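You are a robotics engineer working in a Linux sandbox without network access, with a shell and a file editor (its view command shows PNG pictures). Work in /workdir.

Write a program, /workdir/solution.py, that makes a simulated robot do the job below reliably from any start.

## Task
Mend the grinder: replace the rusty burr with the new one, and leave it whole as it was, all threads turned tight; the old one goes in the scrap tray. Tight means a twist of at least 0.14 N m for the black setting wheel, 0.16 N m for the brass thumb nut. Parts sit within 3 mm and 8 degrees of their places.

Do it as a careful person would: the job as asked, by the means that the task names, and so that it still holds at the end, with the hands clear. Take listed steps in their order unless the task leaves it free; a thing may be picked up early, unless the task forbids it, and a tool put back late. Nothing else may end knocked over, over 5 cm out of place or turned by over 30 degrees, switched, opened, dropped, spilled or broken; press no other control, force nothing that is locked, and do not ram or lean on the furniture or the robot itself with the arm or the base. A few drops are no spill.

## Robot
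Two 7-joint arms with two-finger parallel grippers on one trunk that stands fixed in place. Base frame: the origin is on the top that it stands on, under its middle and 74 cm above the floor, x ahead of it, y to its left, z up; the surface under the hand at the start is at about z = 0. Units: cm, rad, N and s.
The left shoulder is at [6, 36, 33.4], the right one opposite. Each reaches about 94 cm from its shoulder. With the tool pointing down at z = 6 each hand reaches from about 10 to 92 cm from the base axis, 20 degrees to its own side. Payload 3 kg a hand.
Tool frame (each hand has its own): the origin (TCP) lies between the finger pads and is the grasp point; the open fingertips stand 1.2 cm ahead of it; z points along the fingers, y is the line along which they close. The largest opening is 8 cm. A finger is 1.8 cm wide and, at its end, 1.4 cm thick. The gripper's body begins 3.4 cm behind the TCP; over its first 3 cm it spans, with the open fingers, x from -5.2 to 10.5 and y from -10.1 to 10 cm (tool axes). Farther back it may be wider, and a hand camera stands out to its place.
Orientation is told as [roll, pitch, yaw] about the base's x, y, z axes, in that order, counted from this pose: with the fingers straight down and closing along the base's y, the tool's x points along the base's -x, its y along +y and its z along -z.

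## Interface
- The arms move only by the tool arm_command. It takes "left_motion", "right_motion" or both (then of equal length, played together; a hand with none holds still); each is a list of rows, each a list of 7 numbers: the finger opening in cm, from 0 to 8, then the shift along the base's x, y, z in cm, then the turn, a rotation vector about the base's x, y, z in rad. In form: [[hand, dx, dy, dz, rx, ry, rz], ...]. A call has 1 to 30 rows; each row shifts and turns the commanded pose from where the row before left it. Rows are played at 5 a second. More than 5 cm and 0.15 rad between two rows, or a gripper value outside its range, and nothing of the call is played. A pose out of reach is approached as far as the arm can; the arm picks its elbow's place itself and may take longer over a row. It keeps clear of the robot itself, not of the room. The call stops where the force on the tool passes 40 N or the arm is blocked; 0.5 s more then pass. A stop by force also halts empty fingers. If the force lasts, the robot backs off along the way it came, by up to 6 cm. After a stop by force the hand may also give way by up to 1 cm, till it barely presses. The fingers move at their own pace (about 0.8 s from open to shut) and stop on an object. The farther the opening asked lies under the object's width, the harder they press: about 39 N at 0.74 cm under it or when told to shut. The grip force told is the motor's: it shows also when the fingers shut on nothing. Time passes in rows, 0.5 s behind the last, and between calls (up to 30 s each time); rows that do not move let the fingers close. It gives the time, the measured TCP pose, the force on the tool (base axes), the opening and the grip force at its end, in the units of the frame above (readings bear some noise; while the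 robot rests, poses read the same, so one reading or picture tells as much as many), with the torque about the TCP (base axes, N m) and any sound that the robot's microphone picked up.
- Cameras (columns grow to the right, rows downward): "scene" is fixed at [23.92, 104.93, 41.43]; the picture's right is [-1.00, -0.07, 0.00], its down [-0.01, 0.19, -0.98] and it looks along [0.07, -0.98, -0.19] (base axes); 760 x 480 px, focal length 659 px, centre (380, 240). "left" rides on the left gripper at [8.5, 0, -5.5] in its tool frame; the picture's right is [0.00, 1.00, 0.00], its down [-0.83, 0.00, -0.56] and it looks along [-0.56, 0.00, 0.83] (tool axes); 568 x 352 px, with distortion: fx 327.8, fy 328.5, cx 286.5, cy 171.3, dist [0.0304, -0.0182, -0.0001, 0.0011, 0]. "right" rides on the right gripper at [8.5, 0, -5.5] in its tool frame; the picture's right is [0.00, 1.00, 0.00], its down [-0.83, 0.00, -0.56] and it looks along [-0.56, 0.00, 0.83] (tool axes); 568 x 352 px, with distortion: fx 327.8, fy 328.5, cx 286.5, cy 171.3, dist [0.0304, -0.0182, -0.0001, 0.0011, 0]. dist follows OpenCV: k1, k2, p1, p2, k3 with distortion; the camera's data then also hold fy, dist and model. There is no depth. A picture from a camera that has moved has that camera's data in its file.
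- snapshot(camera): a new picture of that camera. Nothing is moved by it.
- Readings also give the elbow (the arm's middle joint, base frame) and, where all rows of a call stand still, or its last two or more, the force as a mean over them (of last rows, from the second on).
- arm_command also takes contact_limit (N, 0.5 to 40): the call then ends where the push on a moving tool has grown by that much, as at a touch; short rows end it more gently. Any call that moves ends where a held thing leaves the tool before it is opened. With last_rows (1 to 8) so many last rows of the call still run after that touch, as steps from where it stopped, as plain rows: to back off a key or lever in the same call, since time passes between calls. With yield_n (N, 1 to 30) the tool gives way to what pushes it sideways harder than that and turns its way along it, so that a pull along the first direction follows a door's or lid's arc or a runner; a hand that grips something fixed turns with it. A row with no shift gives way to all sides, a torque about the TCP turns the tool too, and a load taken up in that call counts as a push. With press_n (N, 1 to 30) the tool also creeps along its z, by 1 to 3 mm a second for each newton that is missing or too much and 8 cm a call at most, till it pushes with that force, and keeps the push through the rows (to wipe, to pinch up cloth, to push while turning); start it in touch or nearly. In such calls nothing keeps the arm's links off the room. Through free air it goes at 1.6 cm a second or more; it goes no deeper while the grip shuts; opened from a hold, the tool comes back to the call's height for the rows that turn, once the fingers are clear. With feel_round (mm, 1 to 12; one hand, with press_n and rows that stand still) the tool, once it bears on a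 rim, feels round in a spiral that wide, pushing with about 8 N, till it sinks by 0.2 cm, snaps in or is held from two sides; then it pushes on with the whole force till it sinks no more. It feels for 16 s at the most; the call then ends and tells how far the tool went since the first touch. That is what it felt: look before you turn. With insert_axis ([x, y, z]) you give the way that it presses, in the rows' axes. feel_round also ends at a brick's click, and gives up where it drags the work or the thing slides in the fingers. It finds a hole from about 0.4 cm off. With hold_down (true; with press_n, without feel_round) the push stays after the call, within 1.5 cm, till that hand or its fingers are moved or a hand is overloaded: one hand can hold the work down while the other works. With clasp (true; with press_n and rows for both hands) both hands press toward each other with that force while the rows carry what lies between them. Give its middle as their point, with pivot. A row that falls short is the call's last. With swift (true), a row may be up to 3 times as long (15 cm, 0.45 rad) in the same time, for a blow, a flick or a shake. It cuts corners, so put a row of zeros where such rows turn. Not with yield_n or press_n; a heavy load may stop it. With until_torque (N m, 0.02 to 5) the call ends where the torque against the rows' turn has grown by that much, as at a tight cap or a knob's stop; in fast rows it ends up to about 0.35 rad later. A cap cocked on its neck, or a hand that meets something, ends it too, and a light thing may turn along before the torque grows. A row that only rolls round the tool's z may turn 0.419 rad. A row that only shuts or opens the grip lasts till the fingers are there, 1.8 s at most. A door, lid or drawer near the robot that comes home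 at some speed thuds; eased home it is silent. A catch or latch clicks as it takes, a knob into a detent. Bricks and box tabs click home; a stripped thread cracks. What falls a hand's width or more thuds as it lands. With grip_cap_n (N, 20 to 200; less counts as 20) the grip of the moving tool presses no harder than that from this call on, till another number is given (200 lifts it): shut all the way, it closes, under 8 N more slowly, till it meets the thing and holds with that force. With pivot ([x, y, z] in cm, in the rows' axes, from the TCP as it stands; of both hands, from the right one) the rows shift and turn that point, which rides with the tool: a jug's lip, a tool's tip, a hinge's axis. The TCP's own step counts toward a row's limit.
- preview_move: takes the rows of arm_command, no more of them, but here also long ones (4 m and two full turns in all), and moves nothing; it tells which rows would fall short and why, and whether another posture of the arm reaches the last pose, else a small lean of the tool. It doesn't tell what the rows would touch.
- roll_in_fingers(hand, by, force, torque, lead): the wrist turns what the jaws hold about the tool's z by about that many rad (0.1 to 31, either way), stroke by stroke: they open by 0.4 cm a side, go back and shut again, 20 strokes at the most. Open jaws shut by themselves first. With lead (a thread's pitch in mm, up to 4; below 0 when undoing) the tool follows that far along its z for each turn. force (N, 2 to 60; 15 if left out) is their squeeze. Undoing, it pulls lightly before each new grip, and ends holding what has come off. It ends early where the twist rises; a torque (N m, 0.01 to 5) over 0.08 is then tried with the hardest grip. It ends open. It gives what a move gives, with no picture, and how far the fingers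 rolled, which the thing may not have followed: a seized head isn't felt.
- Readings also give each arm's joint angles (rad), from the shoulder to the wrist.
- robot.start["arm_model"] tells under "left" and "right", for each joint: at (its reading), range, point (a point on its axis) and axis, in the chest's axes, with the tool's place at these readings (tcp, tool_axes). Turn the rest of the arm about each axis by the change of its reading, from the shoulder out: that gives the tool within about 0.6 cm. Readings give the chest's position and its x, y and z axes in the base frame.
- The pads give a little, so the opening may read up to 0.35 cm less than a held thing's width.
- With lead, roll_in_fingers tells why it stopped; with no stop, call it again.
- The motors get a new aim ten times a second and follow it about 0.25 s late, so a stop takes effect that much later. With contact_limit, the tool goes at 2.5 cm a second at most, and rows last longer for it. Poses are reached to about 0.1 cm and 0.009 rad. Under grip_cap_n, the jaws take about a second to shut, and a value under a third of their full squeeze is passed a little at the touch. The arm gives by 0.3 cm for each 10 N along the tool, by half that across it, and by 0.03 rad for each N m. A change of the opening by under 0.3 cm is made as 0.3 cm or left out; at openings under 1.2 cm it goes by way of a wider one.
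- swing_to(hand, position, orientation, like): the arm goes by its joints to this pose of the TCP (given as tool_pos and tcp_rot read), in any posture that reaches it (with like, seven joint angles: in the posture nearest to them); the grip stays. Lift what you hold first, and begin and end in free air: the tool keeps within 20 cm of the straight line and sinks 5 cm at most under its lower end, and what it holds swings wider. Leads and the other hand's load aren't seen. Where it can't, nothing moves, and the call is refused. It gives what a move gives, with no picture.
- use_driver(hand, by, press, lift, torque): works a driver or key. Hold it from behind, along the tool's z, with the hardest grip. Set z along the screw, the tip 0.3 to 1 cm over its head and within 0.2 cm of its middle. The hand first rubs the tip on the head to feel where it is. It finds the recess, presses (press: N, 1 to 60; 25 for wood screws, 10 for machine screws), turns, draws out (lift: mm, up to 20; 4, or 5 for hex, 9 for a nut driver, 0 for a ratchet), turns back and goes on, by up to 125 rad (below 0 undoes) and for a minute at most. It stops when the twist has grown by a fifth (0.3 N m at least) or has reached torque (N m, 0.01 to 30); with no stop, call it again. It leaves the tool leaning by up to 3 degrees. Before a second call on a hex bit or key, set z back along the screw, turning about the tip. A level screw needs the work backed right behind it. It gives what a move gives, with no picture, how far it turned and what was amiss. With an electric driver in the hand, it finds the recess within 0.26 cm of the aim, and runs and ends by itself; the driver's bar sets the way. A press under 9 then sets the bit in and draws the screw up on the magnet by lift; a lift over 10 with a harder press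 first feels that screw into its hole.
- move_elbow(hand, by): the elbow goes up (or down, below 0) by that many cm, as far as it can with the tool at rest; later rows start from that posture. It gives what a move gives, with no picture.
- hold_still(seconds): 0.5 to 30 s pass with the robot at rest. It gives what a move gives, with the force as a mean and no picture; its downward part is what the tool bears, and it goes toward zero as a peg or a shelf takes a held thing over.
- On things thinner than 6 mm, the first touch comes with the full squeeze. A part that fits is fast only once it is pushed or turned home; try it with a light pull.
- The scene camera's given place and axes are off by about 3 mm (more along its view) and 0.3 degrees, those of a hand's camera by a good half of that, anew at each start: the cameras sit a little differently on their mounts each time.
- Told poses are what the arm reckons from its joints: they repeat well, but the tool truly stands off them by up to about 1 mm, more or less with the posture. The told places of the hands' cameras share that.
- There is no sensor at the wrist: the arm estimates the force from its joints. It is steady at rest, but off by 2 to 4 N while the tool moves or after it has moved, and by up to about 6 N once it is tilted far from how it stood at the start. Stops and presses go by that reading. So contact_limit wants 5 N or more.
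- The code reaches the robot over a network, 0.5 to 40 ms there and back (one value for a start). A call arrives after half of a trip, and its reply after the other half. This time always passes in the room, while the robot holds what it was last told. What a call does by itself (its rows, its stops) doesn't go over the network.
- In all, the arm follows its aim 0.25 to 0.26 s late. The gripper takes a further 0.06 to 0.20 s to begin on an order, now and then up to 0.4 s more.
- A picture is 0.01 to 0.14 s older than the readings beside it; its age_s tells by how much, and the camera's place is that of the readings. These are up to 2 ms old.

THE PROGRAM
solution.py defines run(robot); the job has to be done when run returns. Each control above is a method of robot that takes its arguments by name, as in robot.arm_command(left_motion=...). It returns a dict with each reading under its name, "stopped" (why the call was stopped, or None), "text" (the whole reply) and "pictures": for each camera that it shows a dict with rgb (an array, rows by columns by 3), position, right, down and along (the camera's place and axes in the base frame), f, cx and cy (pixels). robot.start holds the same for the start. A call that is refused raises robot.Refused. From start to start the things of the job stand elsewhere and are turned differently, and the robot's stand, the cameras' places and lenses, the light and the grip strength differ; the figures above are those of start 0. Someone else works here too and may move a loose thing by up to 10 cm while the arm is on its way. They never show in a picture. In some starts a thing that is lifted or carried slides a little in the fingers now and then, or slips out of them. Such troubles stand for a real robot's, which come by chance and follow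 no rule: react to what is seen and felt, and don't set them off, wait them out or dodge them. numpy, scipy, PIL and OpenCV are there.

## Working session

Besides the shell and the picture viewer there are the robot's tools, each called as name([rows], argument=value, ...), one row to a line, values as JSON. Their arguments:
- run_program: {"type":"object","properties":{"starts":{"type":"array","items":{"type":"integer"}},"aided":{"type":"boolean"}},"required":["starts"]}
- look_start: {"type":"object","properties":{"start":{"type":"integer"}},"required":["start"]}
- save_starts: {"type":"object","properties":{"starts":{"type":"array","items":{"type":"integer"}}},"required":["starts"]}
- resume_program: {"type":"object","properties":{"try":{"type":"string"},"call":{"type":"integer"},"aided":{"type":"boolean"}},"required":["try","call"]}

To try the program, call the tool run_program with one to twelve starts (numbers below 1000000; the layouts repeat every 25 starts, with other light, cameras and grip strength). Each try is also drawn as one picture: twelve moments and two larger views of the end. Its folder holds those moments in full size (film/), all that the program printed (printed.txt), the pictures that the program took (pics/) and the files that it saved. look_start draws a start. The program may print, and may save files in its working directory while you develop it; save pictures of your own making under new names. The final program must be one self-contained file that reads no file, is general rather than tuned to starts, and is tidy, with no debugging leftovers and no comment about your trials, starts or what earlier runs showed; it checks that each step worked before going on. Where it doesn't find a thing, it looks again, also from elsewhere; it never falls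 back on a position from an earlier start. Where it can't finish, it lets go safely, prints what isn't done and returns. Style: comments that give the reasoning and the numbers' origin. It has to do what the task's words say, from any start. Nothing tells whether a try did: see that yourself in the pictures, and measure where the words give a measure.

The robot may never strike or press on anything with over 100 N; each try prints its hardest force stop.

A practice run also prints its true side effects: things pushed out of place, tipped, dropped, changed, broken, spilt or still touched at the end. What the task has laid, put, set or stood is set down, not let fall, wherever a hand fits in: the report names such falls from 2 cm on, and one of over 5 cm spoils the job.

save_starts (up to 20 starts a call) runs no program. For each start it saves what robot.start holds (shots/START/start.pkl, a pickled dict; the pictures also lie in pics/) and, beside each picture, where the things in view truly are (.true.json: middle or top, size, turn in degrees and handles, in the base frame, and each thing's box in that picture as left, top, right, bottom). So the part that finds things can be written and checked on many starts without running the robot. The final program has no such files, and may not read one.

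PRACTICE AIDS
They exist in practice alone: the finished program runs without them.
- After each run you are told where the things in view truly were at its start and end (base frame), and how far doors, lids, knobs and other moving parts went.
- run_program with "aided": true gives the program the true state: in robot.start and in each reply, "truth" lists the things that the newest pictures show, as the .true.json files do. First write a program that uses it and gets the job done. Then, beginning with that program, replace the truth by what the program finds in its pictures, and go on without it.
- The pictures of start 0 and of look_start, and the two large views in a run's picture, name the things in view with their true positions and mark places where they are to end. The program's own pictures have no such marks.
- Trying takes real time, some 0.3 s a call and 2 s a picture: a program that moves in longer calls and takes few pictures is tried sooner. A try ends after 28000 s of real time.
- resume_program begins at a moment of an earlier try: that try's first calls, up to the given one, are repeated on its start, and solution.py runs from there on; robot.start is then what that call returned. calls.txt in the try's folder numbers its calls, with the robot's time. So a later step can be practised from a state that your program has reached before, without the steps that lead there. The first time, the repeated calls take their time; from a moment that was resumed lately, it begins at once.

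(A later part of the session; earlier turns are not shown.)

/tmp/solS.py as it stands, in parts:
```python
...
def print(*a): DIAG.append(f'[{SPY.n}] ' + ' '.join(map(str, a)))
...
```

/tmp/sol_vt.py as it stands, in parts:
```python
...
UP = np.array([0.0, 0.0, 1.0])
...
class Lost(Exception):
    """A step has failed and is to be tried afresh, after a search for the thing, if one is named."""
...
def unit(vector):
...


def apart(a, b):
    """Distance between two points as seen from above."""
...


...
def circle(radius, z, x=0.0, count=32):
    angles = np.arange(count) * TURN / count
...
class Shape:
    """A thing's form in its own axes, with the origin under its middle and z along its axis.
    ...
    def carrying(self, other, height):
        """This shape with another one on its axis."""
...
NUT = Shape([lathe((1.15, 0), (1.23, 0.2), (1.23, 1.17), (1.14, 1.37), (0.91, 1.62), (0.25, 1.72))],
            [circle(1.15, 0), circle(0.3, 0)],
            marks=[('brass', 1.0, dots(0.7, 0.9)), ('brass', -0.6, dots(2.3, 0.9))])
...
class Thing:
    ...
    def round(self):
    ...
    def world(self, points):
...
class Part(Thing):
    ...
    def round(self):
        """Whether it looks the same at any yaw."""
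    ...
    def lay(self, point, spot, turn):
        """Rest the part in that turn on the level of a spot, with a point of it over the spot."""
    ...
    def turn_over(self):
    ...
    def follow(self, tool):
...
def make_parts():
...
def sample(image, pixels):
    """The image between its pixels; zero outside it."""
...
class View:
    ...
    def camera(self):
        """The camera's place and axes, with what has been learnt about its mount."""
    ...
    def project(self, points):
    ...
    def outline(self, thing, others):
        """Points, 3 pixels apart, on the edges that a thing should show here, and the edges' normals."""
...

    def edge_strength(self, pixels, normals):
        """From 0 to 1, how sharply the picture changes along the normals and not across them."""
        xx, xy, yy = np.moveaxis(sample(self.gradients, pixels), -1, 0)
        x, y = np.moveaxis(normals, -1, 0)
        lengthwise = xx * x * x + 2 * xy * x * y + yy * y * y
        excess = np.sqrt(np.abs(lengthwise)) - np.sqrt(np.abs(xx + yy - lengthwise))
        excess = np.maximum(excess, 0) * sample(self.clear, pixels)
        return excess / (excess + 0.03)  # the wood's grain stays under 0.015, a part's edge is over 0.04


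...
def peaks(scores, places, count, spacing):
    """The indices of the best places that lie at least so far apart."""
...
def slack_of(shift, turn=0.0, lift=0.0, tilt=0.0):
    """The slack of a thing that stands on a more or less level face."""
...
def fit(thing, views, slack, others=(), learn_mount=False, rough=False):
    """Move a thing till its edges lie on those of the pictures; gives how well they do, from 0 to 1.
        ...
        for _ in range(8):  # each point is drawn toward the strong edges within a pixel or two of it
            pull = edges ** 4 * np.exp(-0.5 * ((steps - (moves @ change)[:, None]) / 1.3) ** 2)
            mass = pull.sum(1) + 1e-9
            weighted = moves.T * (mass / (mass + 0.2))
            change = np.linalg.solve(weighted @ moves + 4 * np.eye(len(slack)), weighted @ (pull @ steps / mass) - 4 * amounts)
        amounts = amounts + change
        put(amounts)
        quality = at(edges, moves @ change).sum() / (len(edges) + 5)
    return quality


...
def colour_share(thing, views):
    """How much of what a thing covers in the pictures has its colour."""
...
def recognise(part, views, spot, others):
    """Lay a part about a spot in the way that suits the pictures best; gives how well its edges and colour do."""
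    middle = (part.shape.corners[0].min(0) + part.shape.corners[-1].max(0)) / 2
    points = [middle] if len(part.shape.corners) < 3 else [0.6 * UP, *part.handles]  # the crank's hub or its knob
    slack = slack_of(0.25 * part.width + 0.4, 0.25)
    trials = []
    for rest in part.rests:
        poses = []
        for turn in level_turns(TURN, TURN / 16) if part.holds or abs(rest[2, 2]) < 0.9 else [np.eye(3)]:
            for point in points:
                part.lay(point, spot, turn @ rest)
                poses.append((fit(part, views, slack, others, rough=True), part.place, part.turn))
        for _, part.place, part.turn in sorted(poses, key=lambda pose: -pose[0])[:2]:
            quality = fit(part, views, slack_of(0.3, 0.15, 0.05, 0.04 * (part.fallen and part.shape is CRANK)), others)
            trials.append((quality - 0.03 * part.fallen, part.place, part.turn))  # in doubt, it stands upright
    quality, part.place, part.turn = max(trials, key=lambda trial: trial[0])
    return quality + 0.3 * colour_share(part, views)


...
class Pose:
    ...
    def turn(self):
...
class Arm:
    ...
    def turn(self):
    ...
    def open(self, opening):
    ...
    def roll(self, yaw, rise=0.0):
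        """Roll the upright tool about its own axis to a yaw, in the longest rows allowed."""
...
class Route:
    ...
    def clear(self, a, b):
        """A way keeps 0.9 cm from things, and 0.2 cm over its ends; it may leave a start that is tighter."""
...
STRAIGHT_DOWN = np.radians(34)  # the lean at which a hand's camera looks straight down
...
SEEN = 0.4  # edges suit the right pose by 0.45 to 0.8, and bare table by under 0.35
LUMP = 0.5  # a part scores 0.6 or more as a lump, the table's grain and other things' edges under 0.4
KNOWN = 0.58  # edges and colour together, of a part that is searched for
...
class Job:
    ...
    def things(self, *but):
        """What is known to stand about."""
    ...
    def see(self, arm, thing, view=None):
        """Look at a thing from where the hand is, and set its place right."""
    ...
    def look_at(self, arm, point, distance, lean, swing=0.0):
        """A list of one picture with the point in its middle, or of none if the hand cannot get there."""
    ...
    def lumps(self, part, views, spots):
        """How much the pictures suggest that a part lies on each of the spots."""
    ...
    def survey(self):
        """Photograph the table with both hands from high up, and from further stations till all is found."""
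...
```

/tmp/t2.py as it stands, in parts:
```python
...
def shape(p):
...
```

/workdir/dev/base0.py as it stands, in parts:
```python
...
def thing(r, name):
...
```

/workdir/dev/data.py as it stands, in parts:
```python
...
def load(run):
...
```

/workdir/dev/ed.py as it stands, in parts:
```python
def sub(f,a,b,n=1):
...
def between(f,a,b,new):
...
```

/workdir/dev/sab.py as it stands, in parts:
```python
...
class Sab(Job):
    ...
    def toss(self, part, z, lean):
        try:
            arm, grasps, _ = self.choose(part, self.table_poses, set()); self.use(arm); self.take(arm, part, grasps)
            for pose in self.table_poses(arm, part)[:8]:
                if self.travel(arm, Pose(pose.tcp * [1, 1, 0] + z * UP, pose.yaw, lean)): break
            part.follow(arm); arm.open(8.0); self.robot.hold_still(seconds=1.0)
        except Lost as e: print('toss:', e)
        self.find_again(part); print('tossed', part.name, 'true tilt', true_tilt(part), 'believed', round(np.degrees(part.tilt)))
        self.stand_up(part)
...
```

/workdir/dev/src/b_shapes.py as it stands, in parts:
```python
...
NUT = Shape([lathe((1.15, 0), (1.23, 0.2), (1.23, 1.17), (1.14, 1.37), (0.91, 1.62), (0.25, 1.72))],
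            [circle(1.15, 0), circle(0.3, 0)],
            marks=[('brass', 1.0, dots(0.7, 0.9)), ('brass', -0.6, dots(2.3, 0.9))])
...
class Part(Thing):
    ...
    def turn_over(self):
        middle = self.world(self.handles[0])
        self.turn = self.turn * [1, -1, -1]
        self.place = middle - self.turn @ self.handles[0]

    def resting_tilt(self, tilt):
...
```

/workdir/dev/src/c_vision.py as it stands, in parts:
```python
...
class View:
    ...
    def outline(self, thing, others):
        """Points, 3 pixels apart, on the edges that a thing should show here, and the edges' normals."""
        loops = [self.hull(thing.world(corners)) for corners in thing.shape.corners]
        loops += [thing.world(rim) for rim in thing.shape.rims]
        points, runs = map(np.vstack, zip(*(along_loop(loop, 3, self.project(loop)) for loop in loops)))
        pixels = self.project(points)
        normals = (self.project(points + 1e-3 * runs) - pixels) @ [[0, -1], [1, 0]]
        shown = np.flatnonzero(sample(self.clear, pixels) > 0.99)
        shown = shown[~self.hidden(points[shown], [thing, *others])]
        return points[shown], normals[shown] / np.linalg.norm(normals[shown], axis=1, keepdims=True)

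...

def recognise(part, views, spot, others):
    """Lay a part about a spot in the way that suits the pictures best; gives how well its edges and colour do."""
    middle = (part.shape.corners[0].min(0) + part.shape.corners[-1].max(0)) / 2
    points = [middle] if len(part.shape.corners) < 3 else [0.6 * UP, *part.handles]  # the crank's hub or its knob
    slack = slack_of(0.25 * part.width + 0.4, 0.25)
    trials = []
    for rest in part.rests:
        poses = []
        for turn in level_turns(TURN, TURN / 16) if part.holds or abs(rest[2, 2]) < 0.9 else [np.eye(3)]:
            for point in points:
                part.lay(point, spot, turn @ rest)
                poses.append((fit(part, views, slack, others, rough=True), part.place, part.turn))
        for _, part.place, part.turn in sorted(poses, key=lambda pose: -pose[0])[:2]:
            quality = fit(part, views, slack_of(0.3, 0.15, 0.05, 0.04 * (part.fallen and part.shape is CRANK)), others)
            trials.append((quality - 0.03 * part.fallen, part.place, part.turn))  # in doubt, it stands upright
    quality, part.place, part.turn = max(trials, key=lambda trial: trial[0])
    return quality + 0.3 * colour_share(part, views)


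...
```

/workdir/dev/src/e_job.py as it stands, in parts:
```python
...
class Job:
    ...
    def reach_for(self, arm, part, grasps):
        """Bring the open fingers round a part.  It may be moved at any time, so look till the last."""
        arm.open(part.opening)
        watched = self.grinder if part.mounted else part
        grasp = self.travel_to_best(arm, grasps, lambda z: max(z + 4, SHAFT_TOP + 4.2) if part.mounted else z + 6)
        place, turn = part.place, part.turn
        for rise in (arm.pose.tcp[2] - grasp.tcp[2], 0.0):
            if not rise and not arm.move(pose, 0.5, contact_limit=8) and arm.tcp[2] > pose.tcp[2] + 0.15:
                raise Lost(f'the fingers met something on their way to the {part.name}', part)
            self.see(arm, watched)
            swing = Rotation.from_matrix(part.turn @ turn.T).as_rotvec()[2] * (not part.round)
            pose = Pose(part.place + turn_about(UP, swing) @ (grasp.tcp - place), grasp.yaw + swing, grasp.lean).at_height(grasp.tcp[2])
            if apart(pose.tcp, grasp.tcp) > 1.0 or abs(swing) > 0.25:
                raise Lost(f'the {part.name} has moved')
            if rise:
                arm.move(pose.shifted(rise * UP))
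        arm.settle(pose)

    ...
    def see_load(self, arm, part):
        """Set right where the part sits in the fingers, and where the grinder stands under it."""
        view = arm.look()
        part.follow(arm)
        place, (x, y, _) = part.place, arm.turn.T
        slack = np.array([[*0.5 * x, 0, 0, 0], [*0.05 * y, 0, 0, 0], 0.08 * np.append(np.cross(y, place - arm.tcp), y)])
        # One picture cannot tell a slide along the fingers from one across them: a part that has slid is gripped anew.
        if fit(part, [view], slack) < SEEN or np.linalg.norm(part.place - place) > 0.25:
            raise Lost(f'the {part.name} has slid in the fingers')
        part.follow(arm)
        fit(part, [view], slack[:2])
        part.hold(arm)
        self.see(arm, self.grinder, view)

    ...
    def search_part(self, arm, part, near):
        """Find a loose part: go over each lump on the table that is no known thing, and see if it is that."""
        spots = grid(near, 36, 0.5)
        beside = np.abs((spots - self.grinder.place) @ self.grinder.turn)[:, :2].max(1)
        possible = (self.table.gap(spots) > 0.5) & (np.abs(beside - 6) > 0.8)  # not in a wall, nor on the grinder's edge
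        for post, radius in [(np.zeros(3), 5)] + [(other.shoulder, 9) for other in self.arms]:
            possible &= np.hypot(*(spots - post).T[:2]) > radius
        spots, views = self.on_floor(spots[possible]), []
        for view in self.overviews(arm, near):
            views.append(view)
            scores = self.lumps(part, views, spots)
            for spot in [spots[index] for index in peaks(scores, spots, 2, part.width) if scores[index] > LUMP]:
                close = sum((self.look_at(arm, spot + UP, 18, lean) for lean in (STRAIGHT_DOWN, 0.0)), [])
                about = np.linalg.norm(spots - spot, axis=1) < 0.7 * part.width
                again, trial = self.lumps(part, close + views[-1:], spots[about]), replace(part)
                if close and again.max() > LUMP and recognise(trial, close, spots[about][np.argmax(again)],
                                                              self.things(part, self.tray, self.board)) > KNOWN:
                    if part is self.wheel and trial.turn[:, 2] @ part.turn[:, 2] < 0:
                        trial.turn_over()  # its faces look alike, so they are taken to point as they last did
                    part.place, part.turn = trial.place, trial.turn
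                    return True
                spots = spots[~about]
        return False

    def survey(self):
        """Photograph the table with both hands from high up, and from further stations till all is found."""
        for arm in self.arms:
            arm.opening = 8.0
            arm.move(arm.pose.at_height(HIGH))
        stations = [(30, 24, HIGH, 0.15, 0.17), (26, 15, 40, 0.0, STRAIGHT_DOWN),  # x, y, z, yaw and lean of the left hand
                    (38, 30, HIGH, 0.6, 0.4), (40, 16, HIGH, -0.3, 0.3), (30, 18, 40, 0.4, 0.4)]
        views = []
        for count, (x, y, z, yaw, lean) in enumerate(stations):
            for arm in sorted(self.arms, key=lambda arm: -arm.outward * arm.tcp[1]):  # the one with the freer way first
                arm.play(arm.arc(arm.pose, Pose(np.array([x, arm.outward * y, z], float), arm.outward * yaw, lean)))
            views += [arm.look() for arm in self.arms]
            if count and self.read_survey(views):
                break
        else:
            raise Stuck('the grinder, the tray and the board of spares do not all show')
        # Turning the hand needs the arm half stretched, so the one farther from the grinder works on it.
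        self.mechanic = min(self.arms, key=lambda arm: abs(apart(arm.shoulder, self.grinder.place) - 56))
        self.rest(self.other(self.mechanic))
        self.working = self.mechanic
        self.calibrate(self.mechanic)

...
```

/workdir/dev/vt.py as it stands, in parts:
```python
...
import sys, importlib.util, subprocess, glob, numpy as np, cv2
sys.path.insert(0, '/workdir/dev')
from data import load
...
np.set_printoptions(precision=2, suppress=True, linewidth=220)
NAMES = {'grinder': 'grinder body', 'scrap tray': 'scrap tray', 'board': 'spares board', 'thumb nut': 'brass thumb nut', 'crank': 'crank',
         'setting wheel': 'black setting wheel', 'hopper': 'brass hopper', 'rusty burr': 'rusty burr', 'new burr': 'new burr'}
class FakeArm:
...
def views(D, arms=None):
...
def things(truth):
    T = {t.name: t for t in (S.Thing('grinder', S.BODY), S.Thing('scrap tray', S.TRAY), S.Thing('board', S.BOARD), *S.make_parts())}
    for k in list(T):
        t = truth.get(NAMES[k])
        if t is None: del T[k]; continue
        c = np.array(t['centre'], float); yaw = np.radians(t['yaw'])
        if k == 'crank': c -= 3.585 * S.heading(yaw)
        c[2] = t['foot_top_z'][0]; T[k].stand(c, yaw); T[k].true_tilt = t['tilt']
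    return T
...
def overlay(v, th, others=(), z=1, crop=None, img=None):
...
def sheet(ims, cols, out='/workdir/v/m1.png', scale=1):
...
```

View /workdir/v/m1.png

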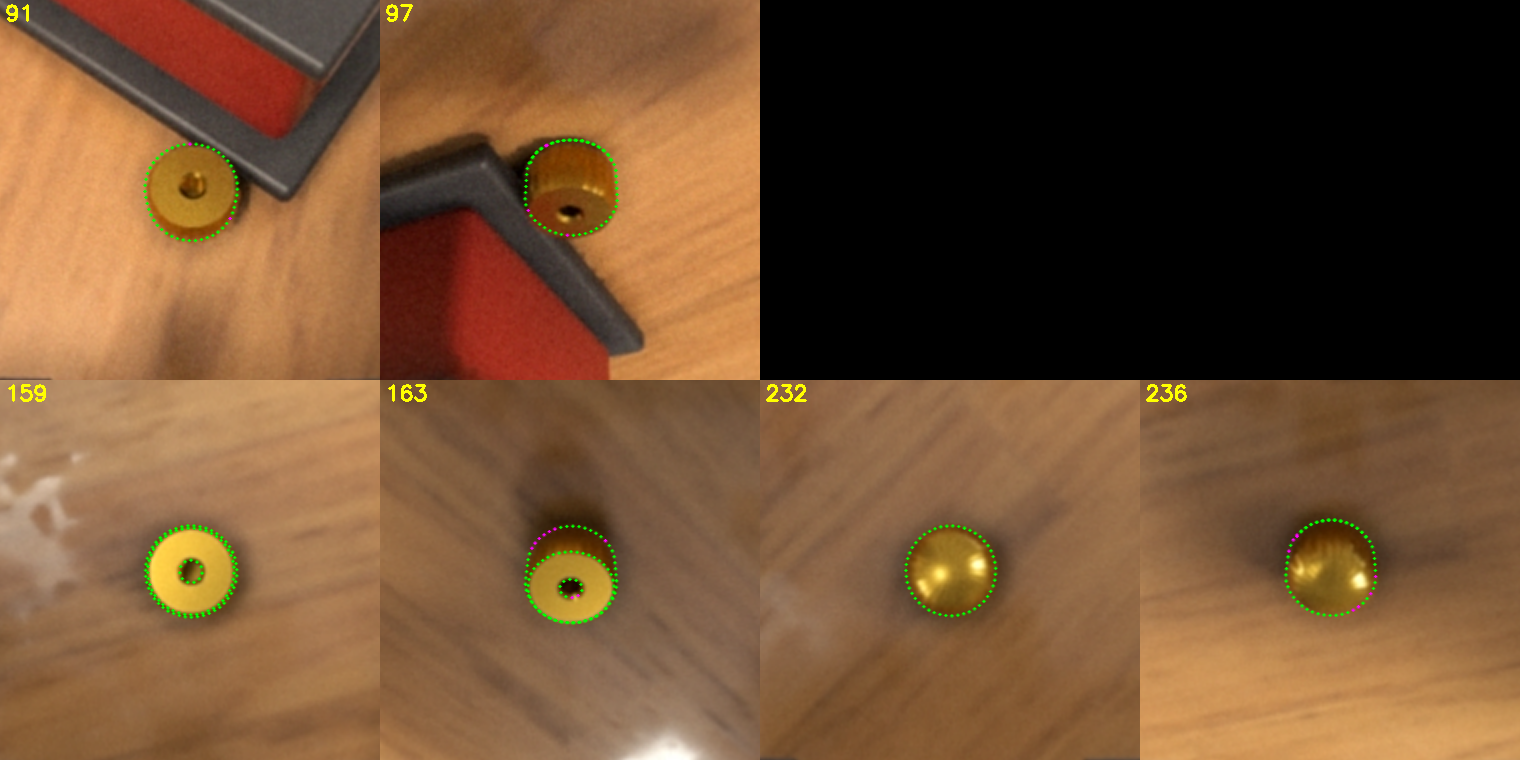

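```bash
cd /workdir; cat > dev/t_q8.py <<'EOF'
"""collect all recognise cases into v/cases.pkl"""
import sys,re,glob; sys.path.insert(0,'/workdir/dev')
from vt import *
import pickle
out=[]
for run in sorted(glob.glob('runs/0[23][0-9]_start*')):
    if run<'runs/026': continue
    try: lines=[l for l in open(run+'/diag.txt') if 'recognise' in l and 'views 2' in l]
    except FileNotFoundError: continue
    if not lines: continue
    D=load(run); L=pickle.load(open(f'{run}/log.pkl','rb')); byn={e['n']:e for e in L}
    for l in lines:
        m=re.match(r'\s*recognise (\d+) (.*) q ([\d.]+) views.* at \[(.*?)\] tilt (\d+).*; true (\[.*\]|None) (\S+) (\S+)',l)
        if not m: continue
        n,name,q=int(m[1]),m[2],float(m[3])
        if n+1 not in byn: continue
        out.append(dict(run=run,n=n,name=name,q=q,at=np.array(m[4].split(),float),tilt=int(m[5]),true=eval(m[6]),true_tilt=eval(m[7]),first=[d for d in D[:4]],D=[d for d in D if d['n']<=n][-2:],B=byn[n+1]['belief']))
pickle.dump(out,open('v/cases.pkl','wb')); print(len(out))
EOF
python3 dev/t_q8.py
cat >> dev/vt.py <<'EOF'
def cases(name=None):
    for c in pickle.load(open('/workdir/v/cases.pkl','rb')):
        if name and c['name']!=name: continue
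        arms={h:FakeArm(h) for h in ('left','right')}; views(c['first'][:2],arms); V=views(c['D'],arms)
        for v in V: v.mount[:]=v.d['arm']['mount']
        B=c['B']; P={t.name:t for t in S.make_parts()}; p=P[c['name']]; p.place,p.turn=B[c['name']][:2]
        g=S.Thing('grinder',S.BODY); g.place,g.turn=B['grinder'][:2]
        for k,t in P.items():
            if B[k][2]: g.shape=g.shape.carrying(t.shape,t.seat)
        yield c,V,p,g
EOF
cat > dev/t_q9.py <<'EOF'
import sys; sys.path.insert(0,'/workdir/dev')
from vt import *
for c,V,p,g in cases('thumb nut'):
    if c['tilt']==90 or c['q']<.58: continue
    res=[]
    for rest in (p.rests[0],p.rests[2]):
        p.shape=S.NUT; p.lay(np.zeros(3),np.array([*c['at'][:2],0]),rest); q=S.fit(p,V,S.slack_of(.3,0,.05),[g]); res.append(q)
    prof=[]
    for r in (.2,.25,.3,.35,.4,.45,.5):
        pts=p.world(S.circle(r,0)); e=[]
        for v in V:
            px=v.project(pts); N=(np.roll(px,-1,0)-np.roll(px,1,0))@[[0,-1],[1,0]]; N/=np.linalg.norm(N,axis=1,keepdims=True); e.append(v.edge_strength(px,N).mean())
        prof.append(np.mean(e))
    print(c['run'][5:],c['n'],c['true_tilt'],c['tilt'],np.array(res),np.array(prof))
EOF
python3 dev/t_q9.py
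```

```text
89
027_start53 489 0 0 [0.64 0.53] [0.2  0.17 0.15 0.12 0.11 0.12 0.16]
028_start40 168 180 180 [0.57 0.64] [0.47 0.66 0.77 0.76 0.7  0.59 0.34]
028_start40 193 180 180 [0.6  0.64] [0.48 0.62 0.72 0.76 0.74 0.62 0.39]
028_start40 218 180 180 [0.61 0.64] [0.57 0.72 0.76 0.78 0.76 0.63 0.35]
028_start40 307 0 0 [0.59 0.51] [0.14 0.17 0.21 0.26 0.3  0.33 0.33]
028_start40 353 0 0 [0.58 0.48] [0.12 0.09 0.08 0.11 0.14 0.17 0.19]
028_start44 207 152 180 [0.55 0.7 ] [0.43 0.61 0.77 0.83 0.82 0.71 0.41]
028_start44 247 0 0 [0.57 0.49] [0.14 0.14 0.15 0.14 0.14 0.13 0.14]
028_start44 356 0 0 [0.54 0.46] [0.09 0.08 0.08 0.1  0.1  0.12 0.14]
028_start54 121 0 0 [0.57 0.54] [0.42 0.48 0.5  0.49 0.47 0.44 0.37]
028_start54 190 0 0 [0.58 0.55] [0.4  0.47 0.49 0.48 0.45 0.4  0.34]
028_start54 224 57 180 [0.54 0.63] [0.44 0.64 0.79 0.82 0.78 0.64 0.35]
029_start69 163 180 180 [0.59 0.72] [0.46 0.63 0.77 0.81 0.79 0.7  0.45]
029_start69 236 0 0 [0.53 0.49] [0.17 0.14 0.14 0.19 0.24 0.26 0.24]
029_start69 270 0 0 [0.55 0.49] [0.07 0.07 0.08 0.12 0.14 0.16 0.16]
029_start71 97 180 0 [0.63 0.63] [0.46 0.48 0.57 0.54 0.55 0.48 0.31]
```

```bash
cd /workdir; cat > dev/t_q9.py <<'EOF'
import sys; sys.path.insert(0,'/workdir/dev')
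from vt import *
VAR={k:S.Shape(S.NUT.pieces,rims,S.NUT.marks) for k,rims in dict(a=[S.circle(1.15,0),S.circle(.35,0)],b=[S.circle(1.15,0)]+3*[S.circle(.35,0)],c=[S.circle(1.2,0)]+3*[S.circle(.35,0)],d=[S.circle(1.15,0)]+6*[S.circle(.35,0)]).items()}
ims=[]
for c,V,p,g in cases('thumb nut'):
    if c['tilt']==90 or c['q']<.58: continue
    res=[]
    for sh,rest in [(S.NUT,p.rests[0])]+[(s,p.rests[2]) for s in VAR.values()]:
        p.shape=sh; p.lay(np.zeros(3),np.array([*c['at'][:2],0]),rest); q=S.fit(p,V,S.slack_of(.3,0,.05),[g]); res.append(q)
        if sh is VAR['b'] and c['run'][-2:] in('54','71'): ims+= [overlay(v,p,z=3,crop=110) for v in V]
    print(c['run'][5:],c['n'],c['true_tilt'],c['tilt'],round(res[0],2),np.array(res[1:])-res[0])
sheet(ims,4)
EOF
python3 dev/t_q9.py
```

```text
027_start53 489 0 0 0.64 [-0.11 -0.19 -0.18 -0.26]
028_start40 168 180 180 0.57 [0.07 0.1  0.07 0.12]
028_start40 193 180 180 0.6 [0.04 0.07 0.04 0.09]
028_start40 218 180 180 0.61 [0.04 0.06 0.05 0.09]
028_start40 307 0 0 0.59 [-0.08 -0.12 -0.13 -0.16]
028_start40 353 0 0 0.58 [-0.1  -0.17 -0.17 -0.23]
028_start44 207 152 180 0.55 [0.16 0.19 0.15 0.21]
028_start44 247 0 0 0.57 [-0.09 -0.16 -0.18 -0.22]
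028_start44 356 0 0 0.54 [-0.08 -0.15 -0.17 -0.22]
028_start54 121 0 0 0.57 [-0.02 -0.03 -0.04 -0.05]
028_start54 190 0 0 0.58 [-0.03 -0.05 -0.05 -0.06]
028_start54 224 57 180 0.54 [0.1  0.14 0.11 0.17]
029_start69 163 180 180 0.59 [0.14 0.16 0.13 0.17]
029_start69 236 0 0 0.53 [-0.05 -0.11 -0.11 -0.15]
029_start69 270 0 0 0.55 [-0.06 -0.14 -0.16 -0.21]
029_start71 97 180 0 0.63 [-0.   -0.01 -0.02 -0.01]
```

View /workdir/v/m1.png

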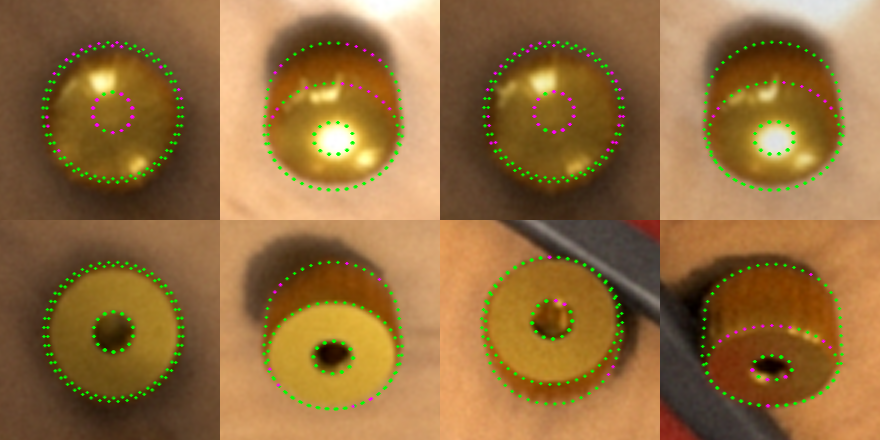

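```bash
cd /workdir; cat > dev/t_q9.py <<'EOF'
import sys; sys.path.insert(0,'/workdir/dev')
from vt import *
for c,V,p,g in cases('thumb nut'):
    if c['tilt']==90 or c['q']<.58: continue
    top=p.place*[1,1,0]+p.world(p.shape.extremes)[:,2].max()*S.UP
    out=[]
    for v in V:
        i,o=(S.sample(v.rgb.mean(2),v.project(top+S.circle(r,0))) for r in (.15,.6))
        out+=[i.mean()/np.median(o), i.min()/np.median(o)]
    print(c['run'][5:],c['n'],c['true_tilt'],c['tilt'],np.array(out))
EOF
python3 dev/t_q9.py
```

```text
027_start53 489 0 0 [1.5  1.09 0.86 0.78]
028_start40 168 180 180 [0.26 0.18 0.24 0.12]
028_start40 193 180 180 [0.22 0.14 0.25 0.14]
028_start40 218 180 180 [0.21 0.15 0.24 0.18]
028_start40 307 0 0 [0.99 0.88 1.72 1.16]
028_start40 353 0 0 [1.   0.83 1.06 0.91]
028_start44 207 152 180 [0.53 0.31 0.11 0.05]
028_start44 247 0 0 [1.46 1.12 0.92 0.9 ]
028_start44 356 0 0 [1.03 0.95 0.91 0.84]
028_start54 121 0 0 [1.11 1.06 2.07 2.03]
028_start54 190 0 0 [1.1  1.02 2.34 2.31]
028_start54 224 57 180 [0.41 0.25 0.19 0.08]
029_start69 163 180 180 [0.39 0.19 0.16 0.08]
029_start69 236 0 0 [1.26 1.01 0.92 0.87]
029_start69 270 0 0 [1.06 0.95 0.94 0.9 ]
029_start71 97 180 0 [0.62 0.51 1.13 0.21]
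```

```bash
cd /workdir; cat dev/ed.py; python3 - <<'EOF'
import sys; sys.path.insert(0,'/workdir/dev')
from ed import *
sub(C,'''    def edge_strength(self, pixels, normals):''','''    def blank_edges(self, things):
        """Leave out the edges that known things show, lest they be taken for those of another."""
        for pixel in self.project(np.vstack([self.outline(thing, things)[0] for thing in things])):
            cv2.circle(self.clear, np.round(pixel).astype(int).tolist(), 4, 0, -1)

    def edge_strength(self, pixels, normals):''')
EOF
cat > dev/t_q10.py <<'EOF'
import sys; sys.path.insert(0,'/workdir/dev')
from vt import *
from dataclasses import replace
ims=[]
for c,V,p,g in cases():
    if not (c['name']=='new burr' or c['run'][-2:]=='71' and c['n']==97): continue
    B=c['B']; K=[g]
    for nm,sh in (('scrap tray',S.TRAY),('board',S.BOARD)):
        t=S.Thing(nm,sh); t.place,t.turn=B[nm][:2]; K.append(t)
    at=np.array([*c['at'][:2],7.04 if c['at'][2]>7 else .6 if S.apart(c['at'],K[2].place)<5 else 0])
    q0=S.recognise(replace(p),V,at,[g])
    for v in V: v.blank_edges(K)
    q=S.recognise(p,V,at,[g]); print(c['run'][5:],c['n'],c['q'],round(q0,2),'->',round(q,2),round(np.degrees(p.tilt)),c['at'],c['true'],c['true_tilt'],flush=True)
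    if c['at'][2]>7: ims+=[overlay(v,p,z=1,crop=130,img=v.rgb*(.3+.7*v.clear[...,None])) for v in V]
sheet(ims,6)
EOF
python3 dev/t_q10.py
```

```text
def sub(f,a,b,n=1):
    s=open(f).read(); assert s.count(a)>=1,(f,a); open(f,'w').write(s.replace(a,b) if n==0 else s.replace(a,b,n))
def between(f,a,b,new):
    s=open(f).read(); i=s.index(a); j=s.index(b,i) if b else len(s); open(f,'w').write(s[:i]+new+s[j:])
A,B,C,T,D,E=['/workdir/dev/src/'+n for n in ('a_head.py','b_shapes.py','c_vision.py','cz_table.py','d_arm.py','e_job.py')]
026_start27 325 0.88 0.94 -> 0.95 0 [14.2  4.4  2. ] [14.2, 4.4, 1.9] 0
027_start57 252 0.76 0.84 -> 0.84 0 [28.3 29.   2. ] [28.5, 29.0, 1.9] 0
028_start44 401 0.49 0.43 -> 0.46 90 [16.7 24.6  8.6] [38.3, 40.1, 1.9] 0
028_start44 415 0.51 0.51 -> 0.47 90 [25.  17.   8.5] [38.3, 40.1, 1.9] 0
028_start44 424 0.52 0.5 -> 0.43 120 [23.9 24.4  8.4] [38.3, 40.1, 1.9] 0
029_start64 244 0.86 0.86 -> 0.82 0 [17.5  1.2  2. ] [17.4, 1.2, 1.9] 0
029_start64 370 0.7 0.7 -> 0.7 0 [28.   9.   1.4] [28.0, 9.0, 1.3] 0
029_start69 284 0.79 0.79 -> 0.79 0 [38.5 39.9  2. ] [38.3, 40.1, 1.9] 0
029_start69 298 0.8 0.8 -> 0.8 0 [38.5 39.9  2. ] [38.3, 40.1, 1.9] 0
029_start71 97 0.9 0.9 -> 0.89 0 [ 29.1 -12.    1. ] [29.2, -12.0, 0.9] 180
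029_start74 71 0.63 0.63 -> 0.47 120 [ 18.9 -17.4   8.7] [29.1, -9.6, 1.6] 116
029_start74 91 0.57 0.52 -> 0.54 120 [ 12.9 -23.9   8.7] [29.1, -9.6, 1.6] 116
029_start74 100 0.61 0.61 -> 0.67 90 [ 18.2 -19.8   8.7] [29.1, -9.6, 1.6] 116
029_start74 120 0.58 0.57 -> 0.4 90 [ 13.  -23.9   8.7] [29.1, -9.6, 1.6] 116
029_start74 129 0.67 0.67 -> 0.43 120 [ 19.1 -17.7   8.7] [29.1, -9.6, 1.6] 116
029_start74 153 0.53 0.53 -> 0.55 90 [ 14.4 -22.2   8.7] [29.1, -9.6, 1.6] 116
029_start74 163 0.54 0.54 -> 0.33 90 [ 18.2 -17.9   8.5] [29.1, -9.6, 1.6] 116
029_start74 175 0.66 0.66 -> 0.66 120 [29.2 -9.7  1.4] [29.1, -9.6, 1.6] 116
029_start74 212 0.75 0.76 -> 0.76 0 [30.4 -6.6  1.5] [30.4, -6.7, 1.3] 0
```

View /workdir/v/m1.png

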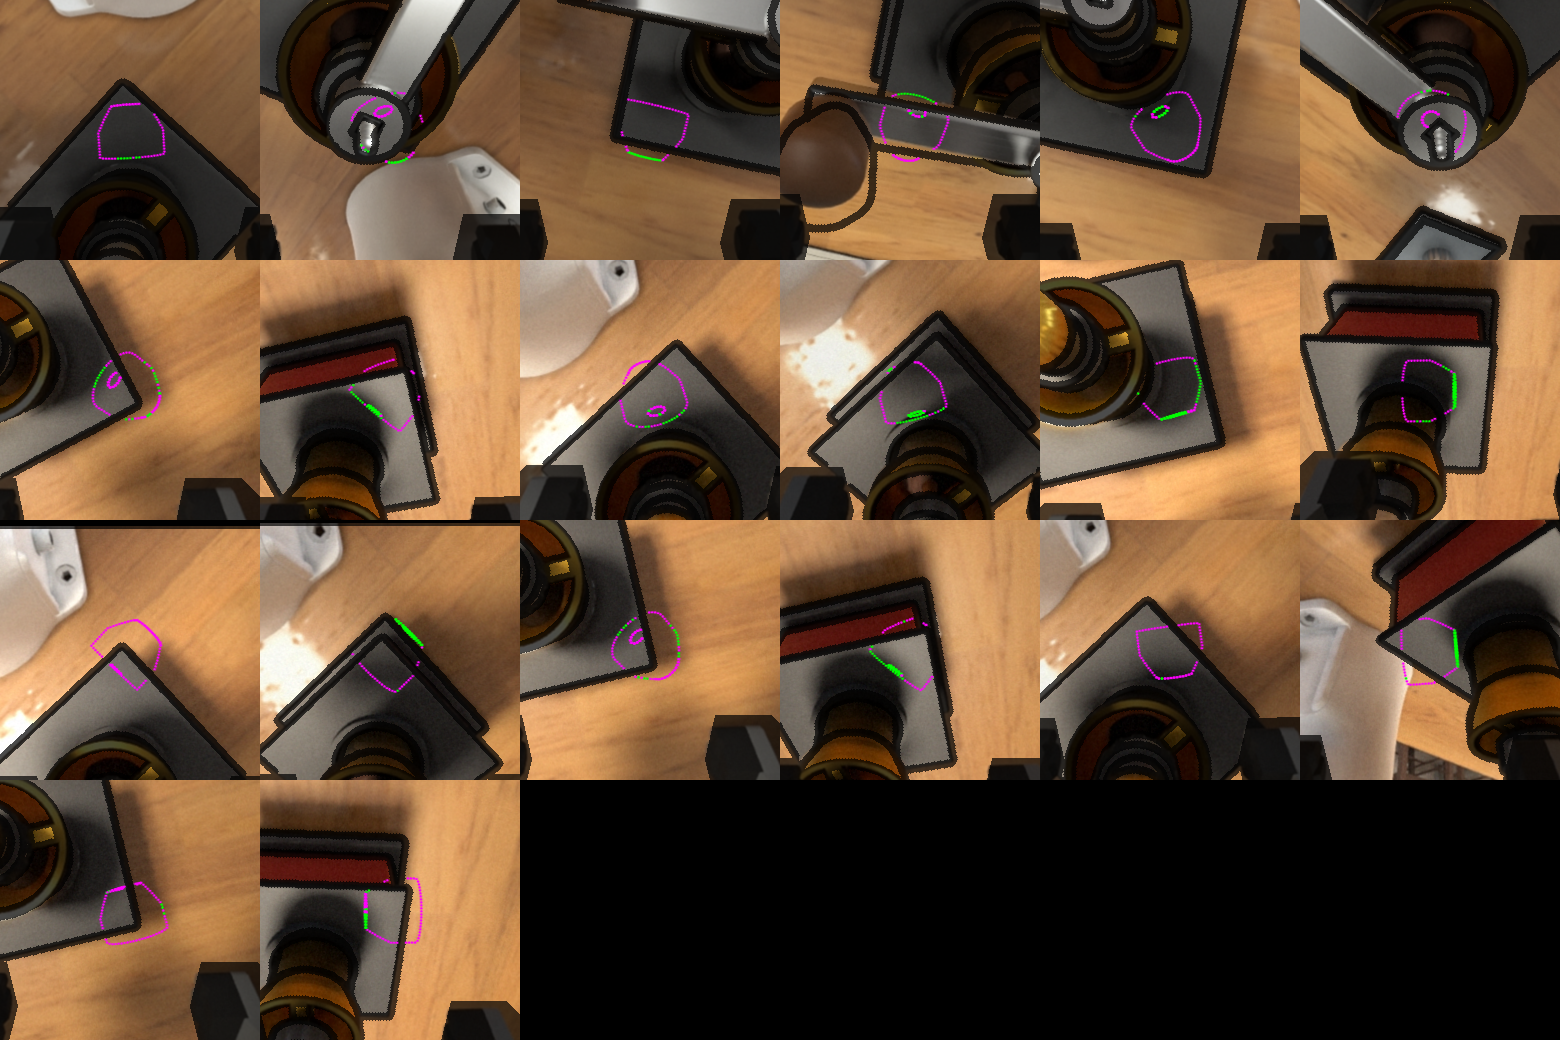

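```bash
cd /workdir; python3 - <<'EOF'
import sys; sys.path.insert(0,'/workdir/dev')
from ed import *
sub(C,'''        loops += [thing.world(rim) for rim in thing.shape.rims]
''','''        if abs(unit(self.camera()[0] - thing.place) @ thing.turn[:, 2]) > 0.25:  # rims do not show edge on
            loops += [thing.world(rim) for rim in thing.shape.rims]
''')
sub(C,'''def recognise(part, views, spot, others):''','''def shows_hole(part, views):
    """Whether the face that a standing part turns up has a hole, which is under half as bright as what surrounds it."""
    top = np.append(part.place[:2], part.world(part.shape.extremes)[:, 2].max())
    shades = [[sample(view.rgb.mean(2), view.project(top + circle(radius, 0))) for radius in (0.15, 0.6)] for view in views]
    return any(inside.min() < 0.5 * np.median(outside) for inside, outside in shades)


def recognise(part, views, spot, others):''')
sub(B,'''        middle = self.world(self.handles[0])
        self.turn = self.turn * [1, -1, -1]
        self.place = middle - self.turn @ self.handles[0]
''','''        self.place, self.turn = self.world(self.shape.extremes[:, 2].max() * UP), self.turn * [1, -1, -1]
''')
sub(B,"[circle(1.15, 0), circle(0.3, 0)]","[circle(1.15, 0), circle(0.35, 0)]")
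between(E,'''            for spot in [spots[index] for index in peaks(scores, spots, 2, part.width) if scores[index] > LUMP]:''','''    def survey(self):''','''            for spot in [spots[index] for index in peaks(scores, spots, 2, part.width) if scores[index] > LUMP]:
                close = sum((self.look_at(arm, spot + UP, 18, lean) for lean in (STRAIGHT_DOWN, 0.0)), [])
                about = np.linalg.norm(spots - spot, axis=1) < 0.7 * part.width
                again = self.lumps(part, close + views[-1:], spots[about])
                if close and again.max() > LUMP and self.identify(part, close, spots[about][np.argmax(again)]):
                    return True
                spots = spots[~about]
        return False

    def identify(self, part, views, spot):
        """Whether the lump on a spot is that part; if so, note how it lies."""
        for view in views:
            view.blank_edges(self.things(part))
        trial = replace(part)
        if recognise(trial, views, spot, self.things(part, self.tray, self.board)) < KNOWN:
            return False
        # The wheel's faces look alike, so they are taken to point as they last did; the nut's hole is underneath.
        if ((part is self.wheel and trial.turn[:, 2] @ part.turn[:, 2] < 0)
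                or (part is self.nut and trial.round and shows_hole(trial, views) != trial.fallen)):
            trial.turn_over()
        part.place, part.turn = trial.place, trial.turn
        return True

''')
# the last look at a fallen part
sub(E,'''            self.see(arm, watched)
            swing =''','''            if rise or not part.fallen:  # the fingers may hide a part that lies, and it need not be gripped exactly
                self.see(arm, watched)
            swing =''')
# the load, seen by a camera whose mount is not known
between(E,'''        slack = np.array([[*0.5 * x, 0, 0, 0], [*0.05 * y''','''        part.follow(arm)
        fit(part, [view], slack[:2])''','''        # It cannot move sideways between the fingers; but it seems to, by as much as the camera sits off its told place.
        sideways = 0.05 if arm is self.mechanic else 0.35
        slack = np.array([[*0.5 * x, 0, 0, 0], [*sideways * y, 0, 0, 0], 0.08 * np.append(np.cross(y, place - arm.tcp), y)])
        # One picture cannot tell a slide along the fingers from one across them: a part that has slid is gripped anew.
        if fit(part, [view], slack) < SEEN or abs((part.place - place) @ x) > 0.25:
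            raise Lost(f'the {part.name} has slid in the fingers')
''')
EOF
python3 dev/t_q10.py
```

```text
026_start27 325 0.88 0.94 -> 0.95 0 [14.2  4.4  2. ] [14.2, 4.4, 1.9] 0
027_start57 252 0.76 0.84 -> 0.84 0 [28.3 29.   2. ] [28.5, 29.0, 1.9] 0
028_start44 401 0.49 0.56 -> 0.48 90 [16.7 24.6  8.6] [38.3, 40.1, 1.9] 0
028_start44 415 0.51 0.48 -> 0.44 90 [25.  17.   8.5] [38.3, 40.1, 1.9] 0
028_start44 424 0.52 0.54 -> 0.43 120 [23.9 24.4  8.4] [38.3, 40.1, 1.9] 0
029_start64 244 0.86 0.86 -> 0.82 0 [17.5  1.2  2. ] [17.4, 1.2, 1.9] 0
029_start64 370 0.7 0.7 -> 0.7 0 [28.   9.   1.4] [28.0, 9.0, 1.3] 0
029_start69 284 0.79 0.79 -> 0.79 0 [38.5 39.9  2. ] [38.3, 40.1, 1.9] 0
029_start69 298 0.8 0.8 -> 0.8 0 [38.5 39.9  2. ] [38.3, 40.1, 1.9] 0
029_start71 97 0.9 0.9 -> 0.89 0 [ 29.1 -12.    1. ] [29.2, -12.0, 0.9] 180
029_start74 71 0.63 0.62 -> 0.41 120 [ 18.9 -17.4   8.7] [29.1, -9.6, 1.6] 116
029_start74 91 0.57 0.5 -> 0.47 120 [ 12.9 -23.9   8.7] [29.1, -9.6, 1.6] 116
029_start74 100 0.61 0.55 -> 0.58 90 [ 18.2 -19.8   8.7] [29.1, -9.6, 1.6] 116
029_start74 120 0.58 0.54 -> 0.46 120 [ 13.  -23.9   8.7] [29.1, -9.6, 1.6] 116
029_start74 129 0.67 0.53 -> 0.38 90 [ 19.1 -17.7   8.7] [29.1, -9.6, 1.6] 116
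029_start74 153 0.53 0.48 -> 0.54 90 [ 14.4 -22.2   8.7] [29.1, -9.6, 1.6] 116
029_start74 163 0.54 0.41 -> 0.37 90 [ 18.2 -17.9   8.5] [29.1, -9.6, 1.6] 116
029_start74 175 0.66 0.66 -> 0.66 120 [29.2 -9.7  1.4] [29.1, -9.6, 1.6] 116
029_start74 212 0.75 0.76 -> 0.76 0 [30.4 -6.6  1.5] [30.4, -6.7, 1.3] 0
```

```bash
cd /workdir; python3 - <<'EOF'
import sys; sys.path.insert(0,'/workdir/dev')
from ed import *
sub(E,"abs((part.place - place) @ x) > 0.25","np.linalg.norm(np.cross(part.place - place, y)) > 0.25")
sub(C,'''gives how well its edges and colour do."""''','''gives how well its edges do."""''')
sub(C,'''    return quality + 0.3 * colour_share(part, views)''','''    return quality''')
sub(E,'''        if recognise(trial, views, spot, self.things(part, self.tray, self.board)) < KNOWN:
''','''        edges = recognise(trial, views, spot, self.things(part, self.tray, self.board))
        if edges < SEEN or edges + 0.3 * colour_share(trial, views) < KNOWN:
''')
EOF
cat > dev/t_q11.py <<'EOF'
import sys; sys.path.insert(0,'/workdir/dev')
from vt import *
from dataclasses import replace
k,m=int(sys.argv[1]),int(sys.argv[2])
for i,(c,V,p,g) in enumerate(cases()):
    if i%m!=k: continue
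    B=c['B']; K=[g]
    for nm,sh in (('scrap tray',S.TRAY),('board',S.BOARD)):
        t=S.Thing(nm,sh); t.place,t.turn=B[nm][:2]; K.append(t)
    at=np.array([*c['at'][:2],7.04 if c['at'][2]>7 else .6 if S.apart(c['at'],K[2].place)<5 else 0])
    if p.name=='crank': at[:2]=p.world(.6*S.UP)[:2]
    for v in V: v.blank_edges(K)
    q=S.recognise(p,V,at,[g]); s=S.colour_share(p,V)
    if p.name=='thumb nut' and p.round and S.shows_hole(p,V)!=p.fallen: p.turn_over()
    ok=q>S.SEEN and q+.3*s>S.KNOWN
    print(c['run'][5:],c['n'],p.name,c['q'],'-> %.2f %.2f'%(q,q+.3*s),'OK' if ok else 'no','tilt',c['tilt'],round(np.degrees(p.tilt)),c['true_tilt'],'foot %.2f'%p.world(p.shape.extremes)[:,2].min(),flush=True)
EOF
(python3 dev/t_q11.py 0 2 > /tmp/q0.txt 2>&1 &  python3 dev/t_q11.py 1 2 > /tmp/q1.txt 2>&1; wait); sort /tmp/q0.txt /tmp/q1.txt | awk '{t=$(NF-3); tt=$(NF-2); d=t-tt; if (d<0) d=-d; if ($0 ~ / no / || d>15 || $0 ~ /0\.4[0-9] / ) print}' | cut -c1-120; cat /tmp/q0.txt /tmp/q1.txt | wc -l
```

```text
026_start27 167 crank 0.52 -> 0.28 0.38 no tilt 2 156 2 foot 0.01
026_start31 224 rusty burr 0.69 -> 0.67 0.95 OK tilt 180 180 0 foot 6.98
028_start32 216 crank 0.57 -> 0.20 0.24 no tilt 77 84 77 foot 0.07
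028_start32 224 crank 0.57 -> 0.26 0.27 no tilt 77 89 77 foot -0.11
028_start32 248 crank 0.56 -> 0.00 0.00 no tilt 77 2 77 foot 0.00
028_start43 369 hopper 0.87 -> 0.62 0.87 OK tilt 180 180 6 foot -0.01
028_start44 207 thumb nut 0.95 -> 0.69 0.95 OK tilt 180 180 152 foot -0.07
028_start44 401 new burr 0.49 -> 0.19 0.48 no tilt 90 90 0 foot 7.05
028_start44 415 new burr 0.51 -> 0.20 0.44 no tilt 120 90 0 foot 7.05
028_start44 424 new burr 0.52 -> 0.13 0.43 no tilt 120 120 0 foot 7.04
028_start46 259 setting wheel 0.86 -> 0.65 0.85 OK tilt 0 0 51 foot -0.05
028_start54 224 thumb nut 0.87 -> 0.61 0.88 OK tilt 180 180 57 foot -0.09
029_start70 202 setting wheel 0.89 -> 0.67 0.89 OK tilt 0 0 180 foot -0.06
029_start70 250 setting wheel 0.91 -> 0.67 0.91 OK tilt 0 0 180 foot -0.01
029_start71 242 setting wheel 0.95 -> 0.72 0.95 OK tilt 90 90 0 foot -0.02
029_start71 358 setting wheel 0.81 -> 0.68 0.83 OK tilt 90 90 0 foot -0.01
029_start74 100 new burr 0.61 -> 0.31 0.58 no tilt 90 90 116 foot 7.02
029_start74 120 new burr 0.58 -> 0.17 0.46 no tilt 90 120 116 foot 7.04
029_start74 129 new burr 0.67 -> 0.19 0.38 no tilt 90 90 116 foot 7.06
029_start74 153 new burr 0.53 -> 0.29 0.54 no tilt 90 90 116 foot 7.04
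029_start74 163 new burr 0.54 -> 0.18 0.37 no tilt 120 90 116 foot 7.04
029_start74 71 new burr 0.63 -> 0.20 0.41 no tilt 90 120 116 foot 7.02
029_start74 91 new burr 0.57 -> 0.18 0.47 no tilt 90 120 116 foot 7.04
029_start82 239 crank 0.78 -> 0.56 0.79 OK tilt 94 95 77 foot -0.03
029_start82 291 crank 0.8 -> 0.58 0.81 OK tilt 94 94 77 foot 0.01
029_start82 343 crank 0.81 -> 0.58 0.81 OK tilt 94 94 77 foot -0.08
029_start82 366 crank 0.85 -> 0.62 0.86 OK tilt 93 93 77 foot -0.50
029_start82 390 crank 0.75 -> 0.59 0.81 OK tilt 76 95 77 foot -0.01
89
```

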